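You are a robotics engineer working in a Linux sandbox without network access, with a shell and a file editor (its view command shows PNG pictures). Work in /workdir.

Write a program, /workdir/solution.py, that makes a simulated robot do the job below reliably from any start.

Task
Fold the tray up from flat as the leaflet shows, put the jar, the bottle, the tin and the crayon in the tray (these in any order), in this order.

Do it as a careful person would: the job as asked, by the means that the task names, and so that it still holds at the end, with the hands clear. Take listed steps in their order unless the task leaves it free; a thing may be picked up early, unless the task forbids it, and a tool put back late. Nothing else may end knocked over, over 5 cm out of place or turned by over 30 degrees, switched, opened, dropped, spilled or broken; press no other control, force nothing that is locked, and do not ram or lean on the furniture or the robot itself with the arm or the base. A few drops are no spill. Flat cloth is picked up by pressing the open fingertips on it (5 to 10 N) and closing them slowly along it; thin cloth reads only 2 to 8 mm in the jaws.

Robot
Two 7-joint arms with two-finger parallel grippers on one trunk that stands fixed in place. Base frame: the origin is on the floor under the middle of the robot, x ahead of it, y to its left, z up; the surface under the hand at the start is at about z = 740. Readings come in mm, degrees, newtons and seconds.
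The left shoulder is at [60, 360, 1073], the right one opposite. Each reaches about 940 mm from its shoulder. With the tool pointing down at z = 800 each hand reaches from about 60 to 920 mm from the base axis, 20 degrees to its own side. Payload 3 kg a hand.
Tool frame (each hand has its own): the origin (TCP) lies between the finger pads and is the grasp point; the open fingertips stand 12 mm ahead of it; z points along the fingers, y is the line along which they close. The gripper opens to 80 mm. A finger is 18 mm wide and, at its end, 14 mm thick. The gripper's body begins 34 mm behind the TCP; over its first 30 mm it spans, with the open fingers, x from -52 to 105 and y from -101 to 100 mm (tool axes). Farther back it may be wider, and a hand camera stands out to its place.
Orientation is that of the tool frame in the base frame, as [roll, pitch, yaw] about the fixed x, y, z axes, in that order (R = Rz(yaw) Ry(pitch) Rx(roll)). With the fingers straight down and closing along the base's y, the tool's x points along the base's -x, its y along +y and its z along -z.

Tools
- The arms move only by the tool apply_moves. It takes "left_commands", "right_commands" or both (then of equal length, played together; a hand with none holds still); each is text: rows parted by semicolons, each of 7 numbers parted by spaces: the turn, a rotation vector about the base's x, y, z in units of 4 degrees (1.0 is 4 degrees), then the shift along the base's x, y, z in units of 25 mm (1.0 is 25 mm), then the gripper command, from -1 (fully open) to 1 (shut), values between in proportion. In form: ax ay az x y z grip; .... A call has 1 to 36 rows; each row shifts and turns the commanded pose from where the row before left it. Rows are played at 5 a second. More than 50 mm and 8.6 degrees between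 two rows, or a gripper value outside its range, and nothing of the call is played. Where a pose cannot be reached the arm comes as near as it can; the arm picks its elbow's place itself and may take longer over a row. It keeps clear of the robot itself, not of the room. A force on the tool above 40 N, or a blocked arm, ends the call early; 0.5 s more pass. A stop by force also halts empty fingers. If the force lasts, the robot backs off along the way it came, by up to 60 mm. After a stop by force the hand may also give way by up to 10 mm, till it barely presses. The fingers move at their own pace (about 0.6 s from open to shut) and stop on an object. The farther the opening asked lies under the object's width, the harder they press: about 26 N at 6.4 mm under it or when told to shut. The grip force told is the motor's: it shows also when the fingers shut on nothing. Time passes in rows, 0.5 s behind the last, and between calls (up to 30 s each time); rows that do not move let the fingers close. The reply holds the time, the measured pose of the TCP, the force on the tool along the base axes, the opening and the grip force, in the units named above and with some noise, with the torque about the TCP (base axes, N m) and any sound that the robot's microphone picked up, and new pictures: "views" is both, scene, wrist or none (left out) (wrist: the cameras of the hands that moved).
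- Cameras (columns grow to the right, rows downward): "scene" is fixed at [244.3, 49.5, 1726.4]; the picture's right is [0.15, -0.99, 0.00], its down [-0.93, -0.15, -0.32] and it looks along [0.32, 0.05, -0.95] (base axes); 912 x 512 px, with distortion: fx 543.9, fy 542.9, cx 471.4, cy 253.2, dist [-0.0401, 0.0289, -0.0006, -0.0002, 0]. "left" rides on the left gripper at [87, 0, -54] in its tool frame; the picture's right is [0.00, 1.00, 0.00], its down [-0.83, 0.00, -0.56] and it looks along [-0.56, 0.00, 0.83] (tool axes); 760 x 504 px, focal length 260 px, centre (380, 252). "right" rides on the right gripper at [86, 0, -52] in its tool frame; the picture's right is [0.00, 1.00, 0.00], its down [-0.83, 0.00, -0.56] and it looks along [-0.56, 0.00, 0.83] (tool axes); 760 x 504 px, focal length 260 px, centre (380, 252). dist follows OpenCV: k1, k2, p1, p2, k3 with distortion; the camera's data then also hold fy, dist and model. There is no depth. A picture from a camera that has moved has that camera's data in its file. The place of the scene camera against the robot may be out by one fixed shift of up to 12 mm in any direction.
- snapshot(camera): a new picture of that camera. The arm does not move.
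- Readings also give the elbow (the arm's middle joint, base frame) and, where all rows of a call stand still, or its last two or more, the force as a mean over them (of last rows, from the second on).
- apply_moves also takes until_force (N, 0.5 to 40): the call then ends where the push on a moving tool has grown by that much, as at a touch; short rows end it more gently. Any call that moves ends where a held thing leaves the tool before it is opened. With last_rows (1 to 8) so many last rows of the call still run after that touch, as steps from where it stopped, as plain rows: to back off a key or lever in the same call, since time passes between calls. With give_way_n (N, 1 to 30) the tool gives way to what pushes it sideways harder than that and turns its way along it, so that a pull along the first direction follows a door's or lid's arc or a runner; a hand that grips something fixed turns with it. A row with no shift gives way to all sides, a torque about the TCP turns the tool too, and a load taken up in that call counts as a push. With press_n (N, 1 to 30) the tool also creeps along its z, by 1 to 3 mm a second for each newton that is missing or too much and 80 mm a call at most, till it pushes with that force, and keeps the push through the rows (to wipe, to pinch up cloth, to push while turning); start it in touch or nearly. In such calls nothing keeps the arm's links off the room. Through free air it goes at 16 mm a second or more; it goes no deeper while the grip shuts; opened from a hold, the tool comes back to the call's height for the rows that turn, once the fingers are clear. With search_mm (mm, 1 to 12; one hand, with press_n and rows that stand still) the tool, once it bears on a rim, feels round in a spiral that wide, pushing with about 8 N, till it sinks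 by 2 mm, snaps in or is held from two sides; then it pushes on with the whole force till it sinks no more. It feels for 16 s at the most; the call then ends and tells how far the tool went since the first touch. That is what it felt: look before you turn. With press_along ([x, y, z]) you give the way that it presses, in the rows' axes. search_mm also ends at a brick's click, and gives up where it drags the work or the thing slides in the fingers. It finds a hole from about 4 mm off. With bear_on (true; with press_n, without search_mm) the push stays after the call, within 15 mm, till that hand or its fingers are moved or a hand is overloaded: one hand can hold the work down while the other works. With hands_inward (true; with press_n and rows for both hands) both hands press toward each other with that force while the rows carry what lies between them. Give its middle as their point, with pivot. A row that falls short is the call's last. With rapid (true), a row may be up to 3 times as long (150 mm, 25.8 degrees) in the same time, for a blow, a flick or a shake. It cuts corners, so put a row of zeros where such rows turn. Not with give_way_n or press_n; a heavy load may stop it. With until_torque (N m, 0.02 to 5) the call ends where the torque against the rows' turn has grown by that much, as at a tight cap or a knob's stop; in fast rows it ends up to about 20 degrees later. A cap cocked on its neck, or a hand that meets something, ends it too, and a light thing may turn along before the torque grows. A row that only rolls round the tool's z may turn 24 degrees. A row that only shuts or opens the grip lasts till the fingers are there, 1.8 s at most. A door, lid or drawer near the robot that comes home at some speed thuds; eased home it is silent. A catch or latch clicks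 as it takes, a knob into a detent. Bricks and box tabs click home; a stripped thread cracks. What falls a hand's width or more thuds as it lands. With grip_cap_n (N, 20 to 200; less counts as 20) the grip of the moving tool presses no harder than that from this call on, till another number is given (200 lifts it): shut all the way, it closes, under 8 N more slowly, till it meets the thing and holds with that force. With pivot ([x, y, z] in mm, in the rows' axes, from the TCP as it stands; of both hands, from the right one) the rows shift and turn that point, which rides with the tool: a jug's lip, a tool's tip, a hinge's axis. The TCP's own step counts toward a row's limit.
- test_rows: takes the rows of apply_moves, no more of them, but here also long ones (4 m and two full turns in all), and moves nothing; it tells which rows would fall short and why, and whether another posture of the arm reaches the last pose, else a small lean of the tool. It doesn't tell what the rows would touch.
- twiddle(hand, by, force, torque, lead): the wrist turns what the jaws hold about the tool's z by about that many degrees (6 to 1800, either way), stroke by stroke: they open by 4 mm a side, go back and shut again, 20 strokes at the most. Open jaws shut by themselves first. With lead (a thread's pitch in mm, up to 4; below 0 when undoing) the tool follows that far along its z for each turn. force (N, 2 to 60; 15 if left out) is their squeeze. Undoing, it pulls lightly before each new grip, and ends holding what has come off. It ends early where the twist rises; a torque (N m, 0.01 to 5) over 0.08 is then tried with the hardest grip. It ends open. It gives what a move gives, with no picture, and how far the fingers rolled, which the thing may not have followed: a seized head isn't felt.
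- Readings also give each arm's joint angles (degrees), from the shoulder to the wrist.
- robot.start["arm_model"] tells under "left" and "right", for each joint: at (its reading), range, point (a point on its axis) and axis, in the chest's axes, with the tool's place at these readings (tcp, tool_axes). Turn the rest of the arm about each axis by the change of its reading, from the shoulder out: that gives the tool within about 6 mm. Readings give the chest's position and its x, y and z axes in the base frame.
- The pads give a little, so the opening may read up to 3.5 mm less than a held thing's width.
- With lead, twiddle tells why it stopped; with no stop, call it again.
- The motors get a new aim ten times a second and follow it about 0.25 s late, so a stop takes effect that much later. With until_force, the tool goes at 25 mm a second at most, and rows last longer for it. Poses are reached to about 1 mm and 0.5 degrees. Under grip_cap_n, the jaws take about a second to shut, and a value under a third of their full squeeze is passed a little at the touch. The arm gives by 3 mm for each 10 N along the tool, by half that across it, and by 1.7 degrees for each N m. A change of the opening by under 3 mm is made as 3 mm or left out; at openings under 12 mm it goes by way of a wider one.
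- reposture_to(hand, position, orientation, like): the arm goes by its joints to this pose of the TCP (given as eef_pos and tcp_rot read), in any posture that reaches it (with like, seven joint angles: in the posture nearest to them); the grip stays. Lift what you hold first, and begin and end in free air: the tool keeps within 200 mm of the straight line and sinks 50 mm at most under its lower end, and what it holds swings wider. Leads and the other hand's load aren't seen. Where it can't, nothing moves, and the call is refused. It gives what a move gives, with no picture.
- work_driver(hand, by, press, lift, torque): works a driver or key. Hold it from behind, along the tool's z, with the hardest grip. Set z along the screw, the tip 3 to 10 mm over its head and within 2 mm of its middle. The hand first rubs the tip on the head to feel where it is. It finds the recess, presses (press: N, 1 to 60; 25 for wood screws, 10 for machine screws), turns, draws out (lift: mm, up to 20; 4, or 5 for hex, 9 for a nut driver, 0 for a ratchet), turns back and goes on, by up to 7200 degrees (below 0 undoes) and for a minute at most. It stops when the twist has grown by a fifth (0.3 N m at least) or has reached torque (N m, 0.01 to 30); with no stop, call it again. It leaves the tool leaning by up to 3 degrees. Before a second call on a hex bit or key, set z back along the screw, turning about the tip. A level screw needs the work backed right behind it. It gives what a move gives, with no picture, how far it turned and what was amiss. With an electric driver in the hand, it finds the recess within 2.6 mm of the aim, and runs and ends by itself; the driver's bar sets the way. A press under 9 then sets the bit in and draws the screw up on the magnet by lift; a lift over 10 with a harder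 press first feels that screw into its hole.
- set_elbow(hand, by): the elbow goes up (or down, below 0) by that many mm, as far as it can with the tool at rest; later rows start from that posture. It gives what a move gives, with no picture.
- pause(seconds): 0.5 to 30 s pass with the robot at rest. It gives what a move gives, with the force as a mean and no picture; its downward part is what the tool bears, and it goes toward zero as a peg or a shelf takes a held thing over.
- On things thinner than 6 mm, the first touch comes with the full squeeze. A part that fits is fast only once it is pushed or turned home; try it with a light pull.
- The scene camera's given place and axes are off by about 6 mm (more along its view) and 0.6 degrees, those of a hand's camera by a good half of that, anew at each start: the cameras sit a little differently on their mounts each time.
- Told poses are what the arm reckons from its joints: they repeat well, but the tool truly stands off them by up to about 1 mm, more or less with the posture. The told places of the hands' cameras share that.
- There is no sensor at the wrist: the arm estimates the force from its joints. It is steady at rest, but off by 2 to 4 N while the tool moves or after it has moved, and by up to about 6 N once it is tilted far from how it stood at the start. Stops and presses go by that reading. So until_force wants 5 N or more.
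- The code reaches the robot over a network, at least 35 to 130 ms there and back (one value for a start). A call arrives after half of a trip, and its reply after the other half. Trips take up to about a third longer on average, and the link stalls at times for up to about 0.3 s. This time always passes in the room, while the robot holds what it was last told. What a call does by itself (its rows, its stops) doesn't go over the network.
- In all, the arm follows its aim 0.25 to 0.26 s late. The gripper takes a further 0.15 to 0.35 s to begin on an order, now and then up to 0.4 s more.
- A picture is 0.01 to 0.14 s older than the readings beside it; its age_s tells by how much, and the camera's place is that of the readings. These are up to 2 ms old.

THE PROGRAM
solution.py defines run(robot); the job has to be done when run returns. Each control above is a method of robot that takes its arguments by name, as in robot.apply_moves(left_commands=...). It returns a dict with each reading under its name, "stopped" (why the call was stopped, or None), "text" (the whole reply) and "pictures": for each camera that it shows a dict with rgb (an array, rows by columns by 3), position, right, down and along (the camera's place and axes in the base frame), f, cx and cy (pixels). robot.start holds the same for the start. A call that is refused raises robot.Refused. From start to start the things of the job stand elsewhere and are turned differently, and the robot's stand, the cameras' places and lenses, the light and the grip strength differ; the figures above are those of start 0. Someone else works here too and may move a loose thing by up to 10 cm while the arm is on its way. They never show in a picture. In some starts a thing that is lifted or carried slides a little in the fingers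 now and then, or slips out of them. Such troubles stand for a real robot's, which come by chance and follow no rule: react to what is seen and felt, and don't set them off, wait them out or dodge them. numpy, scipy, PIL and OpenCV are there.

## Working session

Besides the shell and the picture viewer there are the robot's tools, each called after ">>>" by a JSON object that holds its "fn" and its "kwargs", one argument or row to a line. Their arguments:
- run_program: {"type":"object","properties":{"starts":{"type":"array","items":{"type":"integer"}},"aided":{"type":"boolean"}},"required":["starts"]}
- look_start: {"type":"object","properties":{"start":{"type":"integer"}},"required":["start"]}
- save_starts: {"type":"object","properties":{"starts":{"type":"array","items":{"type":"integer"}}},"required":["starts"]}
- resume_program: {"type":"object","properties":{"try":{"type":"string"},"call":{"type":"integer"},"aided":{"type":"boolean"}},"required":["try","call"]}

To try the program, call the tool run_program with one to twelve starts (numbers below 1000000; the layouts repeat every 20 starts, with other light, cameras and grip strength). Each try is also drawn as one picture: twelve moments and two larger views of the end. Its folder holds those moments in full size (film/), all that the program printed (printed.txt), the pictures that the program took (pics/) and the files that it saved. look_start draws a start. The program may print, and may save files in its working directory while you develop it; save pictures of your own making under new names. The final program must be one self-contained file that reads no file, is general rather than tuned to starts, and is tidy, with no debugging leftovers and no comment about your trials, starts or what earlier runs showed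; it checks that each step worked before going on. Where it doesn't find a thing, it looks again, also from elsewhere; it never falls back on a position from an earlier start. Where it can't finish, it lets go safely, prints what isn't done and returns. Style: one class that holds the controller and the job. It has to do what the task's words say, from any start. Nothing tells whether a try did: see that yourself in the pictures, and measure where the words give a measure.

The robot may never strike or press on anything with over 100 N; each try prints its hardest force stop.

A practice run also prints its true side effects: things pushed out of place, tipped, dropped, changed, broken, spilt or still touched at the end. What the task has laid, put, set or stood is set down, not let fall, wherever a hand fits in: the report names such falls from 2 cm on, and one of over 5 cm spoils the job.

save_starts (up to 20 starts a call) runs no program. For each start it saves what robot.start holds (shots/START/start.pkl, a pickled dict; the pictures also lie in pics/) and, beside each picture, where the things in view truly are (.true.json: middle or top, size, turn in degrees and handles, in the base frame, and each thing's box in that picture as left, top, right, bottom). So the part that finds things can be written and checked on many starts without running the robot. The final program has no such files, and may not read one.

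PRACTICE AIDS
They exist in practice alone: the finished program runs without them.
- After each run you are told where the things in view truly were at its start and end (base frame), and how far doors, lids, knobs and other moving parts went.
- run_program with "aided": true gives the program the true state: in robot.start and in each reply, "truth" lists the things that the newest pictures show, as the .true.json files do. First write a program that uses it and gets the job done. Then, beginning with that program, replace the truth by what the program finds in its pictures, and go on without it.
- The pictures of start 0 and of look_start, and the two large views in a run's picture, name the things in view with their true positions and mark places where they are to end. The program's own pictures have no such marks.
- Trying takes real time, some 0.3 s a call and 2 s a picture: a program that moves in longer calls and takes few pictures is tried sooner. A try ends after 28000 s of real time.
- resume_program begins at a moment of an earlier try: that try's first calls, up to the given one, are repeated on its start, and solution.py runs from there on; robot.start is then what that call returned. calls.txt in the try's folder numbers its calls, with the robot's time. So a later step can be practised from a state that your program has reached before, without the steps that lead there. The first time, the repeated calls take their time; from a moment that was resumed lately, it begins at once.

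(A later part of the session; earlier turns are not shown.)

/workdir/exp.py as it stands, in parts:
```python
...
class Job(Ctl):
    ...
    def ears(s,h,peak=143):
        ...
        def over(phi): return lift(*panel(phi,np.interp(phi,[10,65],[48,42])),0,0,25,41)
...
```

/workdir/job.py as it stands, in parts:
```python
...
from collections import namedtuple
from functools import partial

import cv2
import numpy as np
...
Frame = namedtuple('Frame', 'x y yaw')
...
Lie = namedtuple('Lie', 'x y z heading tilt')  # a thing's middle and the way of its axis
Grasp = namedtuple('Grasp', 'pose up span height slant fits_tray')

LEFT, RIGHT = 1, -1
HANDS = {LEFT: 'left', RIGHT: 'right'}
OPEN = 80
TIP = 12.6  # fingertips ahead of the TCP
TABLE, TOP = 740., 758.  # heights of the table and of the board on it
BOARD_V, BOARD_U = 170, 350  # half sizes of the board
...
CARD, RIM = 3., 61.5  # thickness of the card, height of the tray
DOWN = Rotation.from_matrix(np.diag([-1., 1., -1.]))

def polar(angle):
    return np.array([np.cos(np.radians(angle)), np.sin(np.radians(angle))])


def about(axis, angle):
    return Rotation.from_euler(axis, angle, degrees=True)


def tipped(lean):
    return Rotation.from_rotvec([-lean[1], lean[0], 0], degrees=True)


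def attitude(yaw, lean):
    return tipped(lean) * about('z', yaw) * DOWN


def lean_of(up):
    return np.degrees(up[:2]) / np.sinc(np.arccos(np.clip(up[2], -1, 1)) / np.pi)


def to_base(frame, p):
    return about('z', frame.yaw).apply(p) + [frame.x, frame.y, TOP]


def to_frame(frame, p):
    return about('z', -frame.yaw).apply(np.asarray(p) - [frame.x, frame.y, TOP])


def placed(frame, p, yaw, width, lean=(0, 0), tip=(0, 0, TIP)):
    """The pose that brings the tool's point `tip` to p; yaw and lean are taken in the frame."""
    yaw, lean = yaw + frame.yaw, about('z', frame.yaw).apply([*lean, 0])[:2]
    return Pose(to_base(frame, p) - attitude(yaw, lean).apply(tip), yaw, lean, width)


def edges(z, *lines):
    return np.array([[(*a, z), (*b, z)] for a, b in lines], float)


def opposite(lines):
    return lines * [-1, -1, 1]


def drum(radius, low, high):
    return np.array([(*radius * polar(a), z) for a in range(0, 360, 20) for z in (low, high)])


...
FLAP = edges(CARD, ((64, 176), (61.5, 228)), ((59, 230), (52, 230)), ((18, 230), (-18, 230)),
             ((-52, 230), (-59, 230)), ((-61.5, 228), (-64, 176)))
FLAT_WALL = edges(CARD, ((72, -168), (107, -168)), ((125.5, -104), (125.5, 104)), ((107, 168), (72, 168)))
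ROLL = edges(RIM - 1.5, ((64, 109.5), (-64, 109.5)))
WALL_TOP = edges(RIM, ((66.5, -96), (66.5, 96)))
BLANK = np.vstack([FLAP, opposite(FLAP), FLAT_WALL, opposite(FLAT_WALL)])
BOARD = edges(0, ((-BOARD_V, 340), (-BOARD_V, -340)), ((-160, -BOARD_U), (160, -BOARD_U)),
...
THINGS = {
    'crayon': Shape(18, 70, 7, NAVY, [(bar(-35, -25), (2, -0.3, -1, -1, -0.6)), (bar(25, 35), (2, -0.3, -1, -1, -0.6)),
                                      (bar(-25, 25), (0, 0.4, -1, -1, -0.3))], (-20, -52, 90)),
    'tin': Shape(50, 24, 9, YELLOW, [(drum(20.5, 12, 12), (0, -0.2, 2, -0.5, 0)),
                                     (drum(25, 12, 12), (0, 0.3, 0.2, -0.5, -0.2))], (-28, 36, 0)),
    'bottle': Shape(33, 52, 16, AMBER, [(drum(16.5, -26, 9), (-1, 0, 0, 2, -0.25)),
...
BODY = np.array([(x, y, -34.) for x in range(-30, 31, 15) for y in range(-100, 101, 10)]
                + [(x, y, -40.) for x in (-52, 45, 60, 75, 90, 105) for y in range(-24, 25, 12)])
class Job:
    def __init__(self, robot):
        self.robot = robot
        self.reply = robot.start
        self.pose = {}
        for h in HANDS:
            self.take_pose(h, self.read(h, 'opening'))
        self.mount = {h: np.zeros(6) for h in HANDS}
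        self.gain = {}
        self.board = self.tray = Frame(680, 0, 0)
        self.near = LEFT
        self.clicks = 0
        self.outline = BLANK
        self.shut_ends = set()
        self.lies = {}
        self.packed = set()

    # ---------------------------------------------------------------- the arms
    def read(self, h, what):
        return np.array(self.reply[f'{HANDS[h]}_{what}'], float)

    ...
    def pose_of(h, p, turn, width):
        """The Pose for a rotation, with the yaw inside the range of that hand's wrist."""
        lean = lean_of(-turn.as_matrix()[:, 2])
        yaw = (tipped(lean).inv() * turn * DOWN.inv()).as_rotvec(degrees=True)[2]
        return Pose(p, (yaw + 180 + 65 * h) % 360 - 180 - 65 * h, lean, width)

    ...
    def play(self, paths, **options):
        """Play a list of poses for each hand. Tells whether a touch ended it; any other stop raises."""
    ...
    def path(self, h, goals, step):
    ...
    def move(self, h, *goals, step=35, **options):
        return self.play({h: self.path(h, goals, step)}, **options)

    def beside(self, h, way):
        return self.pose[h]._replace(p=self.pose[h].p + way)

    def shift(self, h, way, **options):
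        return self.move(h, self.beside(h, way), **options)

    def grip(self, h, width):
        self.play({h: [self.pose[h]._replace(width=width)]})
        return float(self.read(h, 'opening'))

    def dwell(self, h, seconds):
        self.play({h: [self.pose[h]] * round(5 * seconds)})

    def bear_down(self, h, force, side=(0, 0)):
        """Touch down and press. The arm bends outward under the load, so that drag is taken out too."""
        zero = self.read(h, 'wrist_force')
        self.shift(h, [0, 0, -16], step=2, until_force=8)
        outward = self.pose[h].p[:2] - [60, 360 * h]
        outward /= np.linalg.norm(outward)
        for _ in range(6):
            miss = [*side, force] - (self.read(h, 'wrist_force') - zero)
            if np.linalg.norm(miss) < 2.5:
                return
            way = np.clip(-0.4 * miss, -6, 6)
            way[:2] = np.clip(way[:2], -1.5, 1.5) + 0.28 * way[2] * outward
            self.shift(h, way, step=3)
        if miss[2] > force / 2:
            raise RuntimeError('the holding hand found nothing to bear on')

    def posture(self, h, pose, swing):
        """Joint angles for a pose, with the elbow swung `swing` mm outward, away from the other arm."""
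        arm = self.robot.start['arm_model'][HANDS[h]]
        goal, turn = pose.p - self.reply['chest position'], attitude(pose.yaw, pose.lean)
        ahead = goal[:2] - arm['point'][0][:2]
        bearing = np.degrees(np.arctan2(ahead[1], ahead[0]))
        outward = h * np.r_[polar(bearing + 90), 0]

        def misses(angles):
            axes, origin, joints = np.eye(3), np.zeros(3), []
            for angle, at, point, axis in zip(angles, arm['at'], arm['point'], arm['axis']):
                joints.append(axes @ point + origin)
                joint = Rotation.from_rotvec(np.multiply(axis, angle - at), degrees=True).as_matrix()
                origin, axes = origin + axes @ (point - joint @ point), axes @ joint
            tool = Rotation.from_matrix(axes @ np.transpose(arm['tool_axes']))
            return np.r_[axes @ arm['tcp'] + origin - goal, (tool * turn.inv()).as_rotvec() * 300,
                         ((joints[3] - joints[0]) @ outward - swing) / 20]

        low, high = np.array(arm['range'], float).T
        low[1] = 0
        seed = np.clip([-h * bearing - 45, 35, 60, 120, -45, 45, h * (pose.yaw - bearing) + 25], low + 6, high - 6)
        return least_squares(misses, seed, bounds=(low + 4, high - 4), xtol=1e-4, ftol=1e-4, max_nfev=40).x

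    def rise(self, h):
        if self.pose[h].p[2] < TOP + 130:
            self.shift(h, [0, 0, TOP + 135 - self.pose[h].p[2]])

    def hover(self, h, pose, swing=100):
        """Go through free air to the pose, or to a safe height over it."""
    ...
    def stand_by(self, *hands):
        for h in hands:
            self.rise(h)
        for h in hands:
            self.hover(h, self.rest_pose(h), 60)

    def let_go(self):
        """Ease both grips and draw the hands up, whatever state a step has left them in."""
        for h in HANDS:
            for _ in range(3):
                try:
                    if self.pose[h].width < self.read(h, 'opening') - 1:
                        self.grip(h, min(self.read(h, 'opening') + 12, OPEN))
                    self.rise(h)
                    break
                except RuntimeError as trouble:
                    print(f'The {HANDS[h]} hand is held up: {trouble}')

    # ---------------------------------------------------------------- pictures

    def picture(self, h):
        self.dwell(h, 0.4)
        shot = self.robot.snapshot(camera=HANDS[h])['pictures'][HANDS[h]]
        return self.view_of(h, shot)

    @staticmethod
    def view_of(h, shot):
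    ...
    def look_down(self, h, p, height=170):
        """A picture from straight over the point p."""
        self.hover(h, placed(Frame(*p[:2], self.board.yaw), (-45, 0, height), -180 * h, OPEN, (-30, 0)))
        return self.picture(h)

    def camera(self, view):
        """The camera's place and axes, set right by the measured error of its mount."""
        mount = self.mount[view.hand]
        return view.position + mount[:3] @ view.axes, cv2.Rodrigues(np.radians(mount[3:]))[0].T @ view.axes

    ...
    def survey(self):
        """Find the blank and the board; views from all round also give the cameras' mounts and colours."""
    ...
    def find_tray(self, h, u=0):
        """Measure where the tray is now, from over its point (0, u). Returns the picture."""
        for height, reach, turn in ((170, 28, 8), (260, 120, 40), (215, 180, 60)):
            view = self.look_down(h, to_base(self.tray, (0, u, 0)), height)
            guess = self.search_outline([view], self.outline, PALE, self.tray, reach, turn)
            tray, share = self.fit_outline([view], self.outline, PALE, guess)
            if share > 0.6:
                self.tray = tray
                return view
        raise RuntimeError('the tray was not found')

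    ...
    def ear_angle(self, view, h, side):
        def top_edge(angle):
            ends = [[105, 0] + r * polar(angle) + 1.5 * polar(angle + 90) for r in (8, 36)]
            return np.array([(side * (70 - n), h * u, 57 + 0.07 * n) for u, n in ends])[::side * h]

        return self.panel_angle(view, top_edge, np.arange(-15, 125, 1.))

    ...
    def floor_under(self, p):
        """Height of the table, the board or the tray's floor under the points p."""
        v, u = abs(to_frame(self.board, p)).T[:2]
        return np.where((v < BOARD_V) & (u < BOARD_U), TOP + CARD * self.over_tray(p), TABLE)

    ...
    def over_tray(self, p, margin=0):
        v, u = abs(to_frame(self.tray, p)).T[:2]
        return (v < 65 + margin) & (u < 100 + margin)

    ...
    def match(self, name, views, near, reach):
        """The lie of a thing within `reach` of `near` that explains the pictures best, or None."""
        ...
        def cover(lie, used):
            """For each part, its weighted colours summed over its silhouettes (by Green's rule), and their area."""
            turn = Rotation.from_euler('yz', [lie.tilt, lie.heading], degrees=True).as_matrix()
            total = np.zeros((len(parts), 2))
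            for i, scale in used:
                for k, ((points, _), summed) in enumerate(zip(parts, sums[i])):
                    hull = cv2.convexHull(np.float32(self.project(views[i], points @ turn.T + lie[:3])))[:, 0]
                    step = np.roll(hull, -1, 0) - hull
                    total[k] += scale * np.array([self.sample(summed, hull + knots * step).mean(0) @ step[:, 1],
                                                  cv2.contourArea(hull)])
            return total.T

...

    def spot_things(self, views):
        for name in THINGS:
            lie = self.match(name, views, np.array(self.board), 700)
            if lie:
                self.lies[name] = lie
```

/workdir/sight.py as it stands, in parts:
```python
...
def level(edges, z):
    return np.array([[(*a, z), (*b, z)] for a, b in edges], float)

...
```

```bash
cd /workdir && python3 - <<'E'
s=open('job.py').read()
s=s.replace("Grasp = namedtuple('Grasp', 'pose up span height slant fits_tray')","Grasp = namedtuple('Grasp', 'hand pose slant span height load')  # height: TCP over the thing's foot")
s=s.replace("DOWN = Rotation.from_matrix","TURN_V, PACK_V = -140, -95  # where the tray's middle is on the board for folding and for packing\nDOWN = Rotation.from_matrix")
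s=s.replace("BLANK = np.vstack([FLAP, opposite(FLAP), FLAT_WALL, opposite(FLAT_WALL)])","FLAPS, WALL_TOPS = np.vstack([FLAP, opposite(FLAP)]), np.vstack([WALL_TOP, opposite(WALL_TOP)])\nBLANK = np.vstack([FLAPS, FLAT_WALL, opposite(FLAT_WALL)])")
s=s.replace('''def edges(z, *lines):''','''def box_gap(points, low, high):
    """How far the points lie outside a box; below zero inside it."""
    return np.maximum(low - points, points - high).max(1)


def axes_of(lie):
    return Rotation.from_euler('yz', [lie.tilt, lie.heading], degrees=True)


def edges(z, *lines):''')
s=s.replace("turn = Rotation.from_euler('yz', [lie.tilt, lie.heading], degrees=True).as_matrix()","turn = axes_of(lie).as_matrix()")
s=s.replace('''        self.near = LEFT
        self.clicks = 0
        self.outline = BLANK
        self.shut_ends = set()
        self.lies = {}
        self.packed = set()
''','''        self.near = LEFT
        self.clicks = 0
        self.outline = BLANK
        self.lies = {}
''')
s=s.replace('''    def bear_down(self, h, force''','''    def touch_down(self, h, depth):
        """Sink by `depth` at most, till the hand or its load meets something. Returns the depth left over."""
        end, zero = self.beside(h, [0, 0, -depth]), self.read(h, 'wrist_force')[2]
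        for _ in range(4):
            if not self.move(h, end, step=5, until_force=8) or self.read(h, 'wrist_force')[2] > zero + 4:
                break
        return self.pose[h].p[2] - end.p[2]

    def bear_down(self, h, force''')
s=s.replace('''        outward = self.pose[h].p[:2] - [60, 360 * h]
        outward /= np.linalg.norm(outward)
''','''        outward = polar(self.from_shoulder(h, self.pose[h].p)[1])
''')
s=s.replace('''    def posture(self, h, pose, swing):''','''    def from_shoulder(self, h, p):
        """Level distance and bearing of a point from that arm's shoulder."""
        x, y = np.subtract(p[:2], self.robot.start['arm_model'][HANDS[h]]['point'][0][:2])
        return np.hypot(x, y), np.degrees(np.arctan2(y, x))

    def in_reach(self, h, pose):
        distance, bearing = self.from_shoulder(h, pose.p + tipped(pose.lean).apply([0, 0, 210]))
        return 300 < distance < 775 and -190 < h * (pose.yaw - bearing) < 80

    def posture(self, h, pose, swing):''')
s=s.replace('''        ahead = goal[:2] - arm['point'][0][:2]
        bearing = np.degrees(np.arctan2(ahead[1], ahead[0]))
''','''        _, bearing = self.from_shoulder(h, pose.p)
''')
a=s.index("    def let_go(self)"); b=s.index("    # ---------------------------------------------------------------- pictures")
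s=s[:a]+'''    def let_go(self):
        """Set down what is held and draw the hands up, whatever state a step has left them in."""
        for h in HANDS:
            for _ in range(3):
                try:
                    if self.pose[h].width < self.read(h, 'opening') - 2:
                        self.touch_down(h, self.pose[h].p[2] - TABLE - TIP - 3)
                        self.grip(h, min(self.read(h, 'opening') + 10, OPEN))
                    self.rise(h)
                    break
                except RuntimeError as trouble:
                    print(f'The {HANDS[h]} hand is held up: {trouble}')

'''+s[b:]
s=s.replace('''    def camera(self, view):''','''    def look_at(self, h, p, side):
        """A picture of the point p from the shoulder's side of it, and `side` mm to the left."""
        distance, bearing = self.from_shoulder(h, p)
        back = np.clip(distance - 55, 340, 720) - distance
        self.rise(h)
        self.move(h, placed(Frame(*p[:2], bearing), (back, side, 140), 0, OPEN))
        return self.picture(h)

    def camera(self, view):''')
s=s.replace('''        for height, reach, turn in ((170, 28, 8), (260, 120, 40), (215, 180, 60)):
            view = self.look_down(h, to_base(self.tray, (0, u, 0)), height)
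''','''        for height, reach, turn in ((170, 28, 8), (260, 120, 40), (215, 180, 60)):
            self.stand_by(-h)
            view = self.look_down(h, to_base(self.tray, (0, u, 0)), height)
            self.stand_by(h)
''')
a=s.index("    def spot_things")
s=s[:a]+'''    def spot_things(self, views):
        for name in THINGS:
            near, reach = (self.lies[name], 150) if name in self.lies else (self.board, 700)
            lie = self.match(name, views, np.array(near), reach)
            if lie:
                self.lies[name] = lie

    def search_table(self, height):
        views = []
        self.stand_by(*HANDS)
        for h in HANDS:
            for v, u in ((-80, 440), (-60, 140), (-220, 180)):
                self.move(h, placed(self.board, (v, u * h, height), 0, OPEN))
                views.append(self.picture(h))
            self.stand_by(h)
        self.spot_things(views)

    def find_thing(self, name):
        """Measure a thing from close by, and search the table when it is not there. Returns the hand for it."""
        for height in (190, 230, 270, 170):
            if name not in self.lies:
                self.search_table(height)
            if name in self.lies:
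                p = np.array(self.lies.pop(name)[:3])
                h = LEFT if p[1] > 0 else RIGHT
                self.stand_by(-h)
                lie = self.match(name, [self.look_at(h, p, side) for side in (-60, 60)], p, 170)
                if lie:
                    self.lies[name] = lie
                    if np.linalg.norm(lie[:3] - p) < 35:
                        return h
        raise RuntimeError(f'the {name} was not found')

    # ---------------------------------------------------------------- moving the things

    def clearance(self, name, pose, load=()):
        """The least gap between the hand with its load and everything but the named thing."""
        fingers = [(x, side * (pose.width / 2 + y), z) for x in (-9, -3, 3, 9) for side in (-1, 1)
                   for z, thick in ((TIP, 14), (-10, 20), (-32, 26)) for y in np.linspace(0, thick, 5)]
        points = pose.p + attitude(pose.yaw, pose.lean).apply(np.vstack([BODY, fingers, *load]))
        on_board, in_tray = to_frame(self.board, points), to_frame(self.tray, points)
        board = box_gap(on_board, (-BOARD_V, -BOARD_U, -99), (BOARD_V, BOARD_U, 0))
        leaflet = box_gap(on_board, (BOARD_V + 18, -215, -99), (400, 215, 400))
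        walls = np.maximum(box_gap(in_tray, (-69, -111, -99), (69, 111, RIM)),
                           -box_gap(in_tray, (-64.5, -99.5, CARD), (64.5, 99.5, 999)))
        gaps = [points[:, 2] - TABLE, board, leaflet, walls]
        for other in self.lies.keys() - {name}:
            x, y, z = axes_of(self.lies[other]).inv().apply(points - self.lies[other][:3]).T
            gaps.append(np.maximum(np.hypot(x, y) - THINGS[other].width / 2, abs(z) - THINGS[other].length / 2))
        return np.min(gaps)

    def choose_grasp(self, h, name):
        """The plainest grasp with room for the hand. A leaning thing is taken so that it can be set down level."""
        shape, lie = THINGS[name], self.lies[name]
        axis = axes_of(lie).apply([0, 0, 1])
        if abs(axis[2]) > shape.length / np.hypot(shape.length, shape.width):
            up, tall, hold = axis * np.sign(axis[2]), shape.length, shape.hold
            ways = [(yaw, shape.width) for yaw in range(0, 360, 15)]
        else:
            up, tall, hold = [0, 0, 1] - axis * axis[2], shape.width, min(shape.hold, shape.width / 4 + 3)
            ways = [(lie.heading + 90 * k, (shape.width, shape.length)[k % 2]) for k in range(4)]
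        up = up / np.linalg.norm(up)
        p = lie[:3] + up * (hold + TIP - tall / 2)
        solid = np.vstack([drum(shape.width / 2, z, -z) for z in np.linspace(0, shape.length / 2, 5)])
        solid = axes_of(lie).apply(solid) + lie[:3]
        _, bearing = self.from_shoulder(h, p)
        choices = []
        for (yaw, span), slant in product(ways, (0, -12, 12, -20, 20, -28, 28)):
            turn = attitude(yaw, lean_of(up)) * about('y', slant)
            pose = self.pose_of(h, p, turn, min(span + 22, OPEN))
            gap = self.clearance(name, pose) if self.in_reach(h, pose) else 0
            if gap > 1.5:
                cost = abs(pose.yaw - bearing) / 40 + abs(slant) / 3 + 9 * (span > shape.width) + 2 * max(6 - gap, 0)
                choices.append((cost, Grasp(h, pose, slant, span, hold + TIP, turn.inv().apply(solid - p))))
        if not choices:
            raise RuntimeError(f'there is no room to take the {name}')
        return min(choices, key=lambda choice: choice[0])[1]

    def pick_up(self, name):
        h = self.find_thing(name)
        grasp = self.choose_grasp(h, name)
        pose, p = grasp.pose, np.array(self.lies[name][:3])
        above = pose._replace(p=pose.p + tipped(pose.lean).apply([0, 0, 80]), width=OPEN)
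        self.move(h, above._replace(p=np.r_[above.p[:2], self.pose[h].p[2]]), above)
        lie = self.match(name, [self.picture(h)], p, 170)
        if lie and np.hypot(*lie[:2] - p[:2]) > 16:
            self.lies[name] = lie
            raise RuntimeError(f'the {name} is no longer where it was')
        self.grip(h, pose.width)
        self.move(h, pose, step=5, until_force=12)
        if np.linalg.norm(self.pose[h].p - pose.p) > 5:
            raise RuntimeError(f'the hand met something on its way to the {name}')
        self.grip(h, 0)
        self.shift(h, [0, 0, 20], step=10)
        if not -6 < self.read(h, 'opening') - grasp.span < 5:
            raise RuntimeError(f'the {name} is not in the fingers')
        return grasp

    def put_down(self, name, grasp, spots):
        """Set the held thing on the first of the spots (point, hand's yaw) that has room for it."""
        h = grasp.hand
        for p, yaw in spots:
            turn = attitude(yaw, (0, 0)) * about('y', grasp.slant)
            pose = self.pose_of(h, p + [0, 0, grasp.height + 10], turn, grasp.span + 8)
            if self.in_reach(h, pose) and self.clearance(name, pose, [grasp.load]) > 3:
                break
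        else:
            raise RuntimeError(f'there is no room for the {name}')
        height = TOP + RIM + 15 + grasp.height
        try:
            self.shift(h, [0, 0, height - self.pose[h].p[2]], step=20)
            self.move(h, pose._replace(p=np.r_[pose.p[:2], height], width=0), step=20)
            left_over = self.touch_down(h, height - pose.p[2] + 12)
        finally:
            x, y, _ = self.pose[h].p
            self.lies[name] = self.lies[name]._replace(x=x, y=y)
        if left_over > 30 and self.over_tray(p):
            self.put_down(name, grasp, self.spots_aside(name, grasp))
            return
        self.grip(h, min(pose.width, OPEN))
        self.shift(h, tipped(pose.lean).apply([0, 0, 65]), step=12)
        self.rise(h)

    def in_the_way(self, name, p, top):
        """Whether a thing at p would meet the turning blank, or the hand that lifts a flap."""
        v, u, _ = to_frame(self.board, p)
        size = max(THINGS[name].width, THINGS[name].length) / 2
        return np.hypot(v - TURN_V, u) < 258 + size or (top > TOP + 8 and abs(v - TURN_V + 53) < 112 + size)

    def spots_aside(self, name, grasp):
        """Free spots on the board and on the table in front of it, the nearest first."""
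        h, spots = grasp.hand, []
        tall = np.ptp(about('y', grasp.slant).apply(grasp.load)[:, 2])
        for v, u in product((-345, -275, -10, 25, 60, 95, 130), (290, 315)):
            p = to_base(self.board, (v, u * h, 0))
            p[2] = self.floor_under(p)
            distance, _ = self.from_shoulder(h, p)
            crowding = sum(max(110 - np.hypot(*lie[:2] - p[:2]), 0) for other, lie in self.lies.items() if other != name)
            if 340 < distance < 745 and not self.in_the_way(name, p, p[2] + tall):
                spots.append((np.linalg.norm(p - self.pose[h].p) + 8 * crowding, p))
        yaws = self.board.yaw + np.array([90 * (grasp.span > THINGS[name].width), -45, 45, -90]) * -h
        return product([p for _, p in sorted(spots, key=lambda spot: spot[0])], yaws)

    def spots_in_tray(self, name, grasp):
        """The thing's own spot in the tray, then the others by their distance from it."""
        v, u, yaw = THINGS[name].spot
        spots = [(v, u), *product(range(-42, 43, 6), range(-72, 73, 6))]
        spots.sort(key=lambda spot: np.hypot(spot[0] - v, spot[1] - u))
        return product(to_base(self.tray, [(*spot, CARD) for spot in spots]),
                       self.tray.yaw - grasp.hand * np.array([yaw, 90 - yaw]))

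    def is_aside(self, name):
        lie = self.lies.get(name)
        return lie and not self.in_the_way(name, lie[:3], 2 * lie.z - self.floor_under(lie[:3]))

    def move_aside(self, name):
        if name in self.lies:
            grasp = self.pick_up(name)
            self.put_down(name, grasp, self.spots_aside(name, grasp))
        self.find_thing(name)

    def clear_the_way(self):
        self.stand_by(*HANDS)
        self.spot_things([self.picture(h) for h in HANDS])
        for name in THINGS:
            self.attempt(f'keeping the {name} out of the way', self.is_aside, self.move_aside, name, tries=6)

    def is_packed(self, name):
        lie = self.match(name, [self.find_tray(self.near)], np.array(self.tray), 130)
        if lie and self.over_tray(lie[:3]):
            self.lies[name] = lie
            return True
        return False

    def pack(self, name):
        """A thing that can only be taken at a slant or by its ends is first set where it can be taken better."""
        grasp = self.pick_up(name)
        spots = self.spots_aside if grasp.slant or grasp.span > THINGS[name].width else self.spots_in_tray
        self.put_down(name, grasp, spots(name, grasp))

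    # ---------------------------------------------------------------- moving the card

    def on_board(self, v, turn=0):
        return Frame(*to_base(self.board, (v, 0, 0))[:2], self.board.yaw + turn)

    def off_place(self, goal, u):
        """How far the tray's point (0, u) lies behind its place at the goal, and how far to the left."""
        return to_frame(goal, to_base(self.tray, (0, u, 0)))[:2] - (0, u)

    def lies_at(self, goal):
        return all((abs(self.off_place(goal, u)) < (10, 20)).all() for u in (-230, 230))

    def is_at(self, goal):
        self.find_tray(self.near)
        return self.lies_at(goal)

    def overhangs(self, goal):
        """Whether the front wall stands out over the board's edge where a finger is to go under it."""
        self.find_tray(self.near)
        v, u = self.off_place(goal, -92 * self.near)
        return -9 < v < 4 and abs(u) < 20 and abs(self.tray.yaw - goal.yaw) < 6

    def drag(self, goal):
        """Slide the flat blank with the edges of both finger pads."""
        h = self.near

        def at(frame, z):
            return placed(frame, (30, 0, z), -180 * h, OPEN, (-32, 0), (-8.5, 0, 11.8))

        self.hover(h, at(self.tray, 100))
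        self.move(h, at(self.tray, 100), at(self.tray, 8))
        self.shift(h, [0, 0, -10], step=2, until_force=8)
        self.shift(h, [0, 0, -2.5], step=1.3)
        way = at(goal, 0).p - at(self.tray, 0).p
        way *= 1.1 + 5 / max(np.linalg.norm(way), 5)
        self.move(h, at(goal, 0)._replace(p=self.pose[h].p + way), step=3)
        self.shift(h, [0, 0, 15])
        self.tray = goal

    def carry_tray(self, goal):
        """Take the tray by its front wall, lift it a little and bring it to the goal."""
        h, start = self.near, self.tray

        def at(frame, z, width):
            return placed(frame, (-67, 0, z), -90 * h, width, tip=(0, 0, 0))

        self.hover(h, at(start, 130, 50), 80)
        self.move(h, at(start, 47, 50))
        if not 0.5 < self.grip(h, 0) < 6:
            raise RuntimeError('the wall is not in the fingers')
        yaws = np.linspace(start.yaw, goal.yaw, int(abs(goal.yaw - start.yaw) / 6) + 2)
        try:
            self.shift(h, [0, 0, 10])
            self.move(h, *[at(goal._replace(yaw=yaw), 55, 0) for yaw in yaws], step=15)
            self.shift(h, [0, 0, -10], step=4)
        finally:
            yaw = self.pose[h].yaw + 90 * h
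            self.tray = Frame(*self.pose[h].p[:2] + 67 * polar(yaw), yaw)
        self.grip(h, 50)

    # ---------------------------------------------------------------- folding

    def wall_is_up(self):
        return self.wall_angle(self.find_tray(self.near), -1) > 81

    def fold_wall(self):
        """One hand holds the floor down. A finger of the other lifts the front wall and bends it far over."""
        h, holder, tray = -self.near, self.near, self.tray

        def on_floor(z):
            return placed(tray, (20, -52 * h, z), 180 * h, OPEN)

        def on_wall(angle, inset, deep):
            edge = [-66, 1.5] + (60 - inset) * polar(180 - angle) + 1.5 * polar(270 - angle)
            v, z = edge - deep * polar(180 - max(angle, 55))
            return placed(tray, (v, 92 * h, z), -180 * h, 0, (-35, 0), (8.7, 0, TIP))

        start = on_wall(0, -10, 6)
        self.hover(holder, on_floor(130), 160)
        self.hover(h, start)
        self.move(holder, on_floor(9))
        self.bear_down(holder, 28, (2, 0))
        self.move(h, start._replace(p=start.p + [0, 0, 20]), start)
        self.move(h, on_wall(0, 6, 6), step=4)
        self.move(h, *[on_wall(a, np.interp(a, [0, 50], [6, 1]), np.interp(a, [0, 20, 60, 140], [6, 10, 8, 12]))
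                       for a in np.linspace(0, 151, 25)[1:]])
        self.robot.pause(seconds=10)  # the crease takes its set
        self.move(h, *[on_wall(a, 2, 10) for a in np.linspace(151, 60, 8)[1:]])
        self.play({h: self.path(h, [self.beside(h, [-20, 0, 60])], 35),
                   holder: self.path(holder, [on_floor(12), on_floor(130)], 35)})

    def hold_tray(self, h):
        """Rest the gripper's body on the tops of both long walls."""
        self.hover(h, placed(self.tray, (0, 70 * h, 130), -90 * h, 0), 160)
        self.move(h, placed(self.tray, (0, 70 * h, 24), -90 * h, 0))
        self.bear_down(h, 14)

    def ears_are_in(self, h):
        view = self.find_tray(h, 60 * h)
        return all(self.ear_angle(view, h, side) > 60 for side in (-1, 1))

    def fold_ears(self, h):
        def at(side, angle, z=28, gap=0):
            behind = polar(angle - 90)
            offset = 1.5 + gap + abs(behind) @ (10, 26 if angle < 90 else 17)
            u, inward = 42 * polar(angle) + offset * behind
            return placed(self.tray, (side * (66 + 0.18 * z - inward), h * (105 + u), z), -90 * h, 0)

        self.hold_tray(-h)
        self.hover(h, at(-1, 0, 130, 8), 130)
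        for side in (-1, 1):
            self.move(h, at(side, 0, 80, 8), at(side, 0, 28, 8))
            self.move(h, *[at(side, a) for a in np.linspace(0, 145, 16)])
            self.robot.pause(seconds=7)
            self.move(h, *[at(side, a) for a in np.linspace(145, 70, 8)[1:]], at(side, 70, 80))
        self.shift(-h, [0, 0, 12], step=4)

    def end_is_shut(self, h):
        self.find_tray(h, 60 * h)
        return h in self.shut_ends

    def roll_end(self, h):
        """Lift the flap by the corner that stands out over the board's edge, and roll it over the ears."""
        if not self.lies_at(self.on_board(TURN_V)):
            self.carry_tray(self.on_board(TURN_V))
            return
        corner = min(-53, -BOARD_V - TURN_V - 22 - self.off_place(self.on_board(TURN_V), 230 * h)[0])

        def finger(u, z, v=corner, yaw=90, lean=35, width=0):
            tip = 8.7 * polar(yaw)[1], -h * (14 + width / 2) * polar(yaw)[0], TIP
            return placed(self.tray, (v, h * u, z), yaw * h, width, (0, lean * h), tip)

        def rising(angle):
            def blend(start, end, *values):
                return np.interp(angle, (start, end), values)

            u, z = [108, 1.5] + blend(0, 30, 115, 112) * polar(angle)
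            return finger(u, z, blend(20, 75, corner, 0), blend(25, 85, 90, 0), blend(25, 60, 35, 25),
                          blend(70, 92, 0, 41))

        def on_panel(angle, radius):
            return [109, 59.5] + 7 * polar(90 + angle / 2) + radius * polar(90 + angle) + 1.5 * polar(angle)

        def tipping(angle):
            return finger(*on_panel(angle, np.interp(angle, [10, 65], [48, 42])), 0, 0, 25, 41)

        def astride(angle):
            lean = np.interp(angle, [100, 150], [25, 6])
            u, z = on_panel(angle, np.interp(angle, [65, 105, 140], [28, 29, 41]))
            width = (110.5 - u) / polar(lean)[0]
            return placed(self.tray, (0, h * u, z), 0, width, (0, lean * h), (0, -h * width / 2, TIP))

        self.hold_tray(-h)
        self.hover(h, finger(243, 120))
        self.move(h, finger(243, 15), finger(243, -5))
        self.move(h, finger(224, -5), step=4)
        self.move(h, *map(rising, np.linspace(0, 92, 19)[1:]))
        self.move(h, *map(tipping, range(15, 66, 10)), *map(astride, range(72, 137, 8)))
        self.latch(h)

    def latch(self, h):
        """Pinch the inner wall against the outer one, and press the roll down till both tabs click."""
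        def at(u, z, width):
            return placed(self.tray, (0, h * (110.5 + u) / 2, z), 0, width)

        self.move(h, at(72, 22, 38.5), at(77, 18, 33.5), step=4)
        self.shift(-h, [0, 0, 12], step=4)
        self.clicks = 0
        self.move(h, at(84, 18, 26.5), at(91, 19, 19.5), at(98, 19.5, 12.5), at(99, 19.5, 0))
        for _ in range(3):
            if self.read(h, 'opening') < 11:
                break
            self.grip(h, 24)
            self.grip(h, 0)
        self.grip(h, 9)
        outward = polar(self.from_shoulder(h, self.pose[h].p)[1])
        self.shift(h, [*-2 * outward, -13], step=1.5)
        for _ in range(4):
            if self.clicks >= 2:
                break
            self.dwell(h, 2)
        self.move(h, self.beside(h, [0, 0, -1.2])._replace(width=16))
        self.shift(h, [0, 0, -1.5])
        self.dwell(h, 1)
        if self.clicks >= 2:
            self.shut_ends.add(h)
            self.outline = np.vstack([(ROLL if end in self.shut_ends else FLAP) * [end, end, 1] for end in HANDS])
            if len(self.shut_ends) == 2:
                self.outline = np.vstack([self.outline, WALL_TOPS])
        self.move(h, at(99, 18, 30), at(99, 80, 40), step=10)

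    def fold(self):
        self.clear_the_way()
        self.attempt('drawing the blank to the edge', self.overhangs, self.drag, self.on_board(-62), tries=5)
        self.outline = FLAPS
        self.attempt('folding the first long wall', self.wall_is_up, self.fold_wall)
        self.clear_the_way()
        self.attempt('turning the blank round', self.is_at, self.carry_tray, self.on_board(TURN_V, 180 * self.near),
                     tries=5)
        self.tray = self.tray._replace(yaw=self.tray.yaw - 180 * self.near)
        self.attempt('folding the second long wall', self.wall_is_up, self.fold_wall)
        for h, side in HANDS.items():
            self.attempt(f'folding the {side} ears', self.ears_are_in, self.fold_ears, h)
        self.clear_the_way()
        for h, side in HANDS.items():
            self.attempt(f'closing the {side} end', self.end_is_shut, self.roll_end, h)
        self.attempt('setting the tray back on the board', self.is_at, self.carry_tray, self.on_board(PACK_V))

    # ---------------------------------------------------------------- the job

    def attempt(self, step, done, act, *arguments, tries=3):
        """Look, and act till the look shows that the step is done."""
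        for left in range(tries, -1, -1):
            try:
                if done(*arguments):
                    return
                if left:
                    act(*arguments)
            except RuntimeError as trouble:
                print(f'While {step}: {trouble}')
                self.let_go()
        raise RuntimeError(f'{step} did not succeed')

    def run(self):
        to_do = ['folding the tray', *(f'putting the {name} in the tray' for name in THINGS)]
        try:
            self.survey()
            self.fold()
            to_do.pop(0)
            for name, step in zip(THINGS, list(to_do)):
                self.attempt(step, self.is_packed, self.pack, name, tries=7)
                to_do.remove(step)
            self.stand_by(*HANDS)
            print('The tray is folded and holds all four things.')
        except RuntimeError as trouble:
            self.let_go()
            print(f'Stopped, as {trouble}. Not done: {", ".join(to_do)}.')


def run(robot):
    Job(robot).run()
'''
s=s.replace("from functools import partial\n","from functools import partial\nfrom itertools import product\n")
s=s.replace("        self.outline = BLANK\n        self.lies","        self.outline = BLANK\n        self.shut_ends = set()\n        self.lies")
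open('job.py','w').write(s)
E
cat > devjob.py <<'E'
"""Dev wrapper: prints what the program finds beside the truth (aided) and saves its views."""
import pickle, job
from job import *
np.set_printoptions(precision=1,suppress=True,linewidth=200)
SH={'tray front wall':'F','tray back wall':'B','tray left front ear':'LF','tray left back ear':'LB','tray right front ear':'RF','tray right back ear':'RB','tray left outer wall':'Lo','tray left wall top':'Lt','tray left inner wall':'Li','tray right outer wall':'Ro','tray right wall top':'Rt','tray right inner wall':'Ri'}
class Spy:
    def __init__(s,r): s.r=r; s.n=0; s.T={}; s.t=0; s.new={}
    def __getattr__(s,k):
        a=getattr(s.r,k)
        if not callable(a) or k=='Refused': return a
        def f(*x,**kw):
            try: L=a(*x,**kw)
            except s.r.Refused as e: print('   REFUSED',k,str(e)[:150]); raise
            s.n+=1; s.t=L.get('time_s',s.t)
            if L.get('truth'): s.new={t['name']:t for t in L['truth']}; s.T.update(s.new)
            return L
        return f
class Dev(Job):
    verbose=True
    def __init__(s,robot): super().__init__(Spy(robot)); s.log=[]
    def say(s,*a):
        if s.verbose: print(*a)
    def state(s): return {k:getattr(s,k) for k in ('pose','mount','gain','board','tray','near','outline','shut_ends','lies')}
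    def attempt(s,step,*a,**k):
        n=s.robot.n; s.log.append(('state',step,n,pickle.loads(pickle.dumps(s.state()))))
        if not step.startswith('keeping'): s.say(f'#{n} t{s.robot.t:.0f} {step}')
        return super().attempt(step,*a,**k)
    def picture(s,h):
        v=super().picture(h); s.log.append(('view',s.robot.n,v._replace(rgb=np.uint8(v.rgb)),s.tray,s.outline,dict(s.robot.T))); return v
    def fit_outline(s,*a,**k):
        f,q=super().fit_outline(*a,**k); s.q=q; return f,q
    def find_tray(s,h,u=0):
        n=len(s.log)
        try: v=super().find_tray(h,u)
        finally:
            T=s.robot.T; b=to_frame(s.board,[*s.tray[:2],0]); out=f'  tray v{b[0]:.0f} u{b[1]:.0f} y{s.tray.yaw-s.board.yaw:.1f} q{s.q:.2f}'+' RETRY'*(len(s.log)-n-1)
            e=[np.array(T[n]['pivot'][:2]) for n in ('tray left outer wall','tray right outer wall') if n in s.robot.new]
            if len(e)==2:
                d=e[0]-e[1]; c=T['tray']['centre']; out+=' err %.0f %.0f %.1f '%(s.tray.x-c[0],s.tray.y-c[1],(s.tray.yaw-np.degrees(np.arctan2(d[1],d[0])))%180-90)
            out+=' '.join(f"{SH[n]}={T[n]['now']:.0f}" for n in SH if n in T and abs(T[n]['now'])>0.9)
            if out!=getattr(s,'was',0): s.say(out)
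            s.was=out
        return v
    def wall_angle(s,*a): r=super().wall_angle(*a); s.say('   wall',r); return r
    def find_thing(s,name):
        h=super().find_thing(name); l=s.lies[name]; T=s.robot.T.get(name); b=to_frame(s.board,l[:3])
        s.say(f'  {name} v{b[0]:.0f} u{b[1]:.0f} z{b[2]:.0f} h{l.heading:.0f} t{l.tilt:.0f} q{s.note[0][0]:.2f}','err',np.array(l[:3])-T['centre'] if T else ''); return h
    def choose_grasp(s,h,name):
        g=super().choose_grasp(h,name); s.say(f'   grasp yaw{g.pose.yaw:.0f} lean{g.pose.lean} slant{g.slant} span{g.span}'); return g
    def touch_down(s,h,d):
        r=super().touch_down(h,d); s.say(f'   down left{r:.1f} o{s.read(h,"opening"):.1f}'); return r
    def latch(s,h):
        super().latch(h); s.say('   clicks',s.clicks)
    def run(s):
        try: super().run()
        finally: print(f'#{s.robot.n} t{s.robot.t:.0f} end'); pickle.dump(s.log,open('log.pkl','wb'))
E
cat > solution.py <<'E'
import sys; sys.path.insert(0,'/workdir')
from devjob import *
class D(Dev):
    def ears_are_in(s,h):
        view=s.find_tray(h,60*h); s.say('   ears',[float(s.ear_angle(view,h,side)) for side in (-1,1)])
        return h in s.eared
    def fold_ears(s,h): super().fold_ears(h); s.eared.add(h)
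def run(robot):
    j=D(robot); j.eared=set(); j.run()
E
python3 -c "import devjob" && python3 -m pyflakes job.py 2>/dev/null
```

```text
(no output)
```

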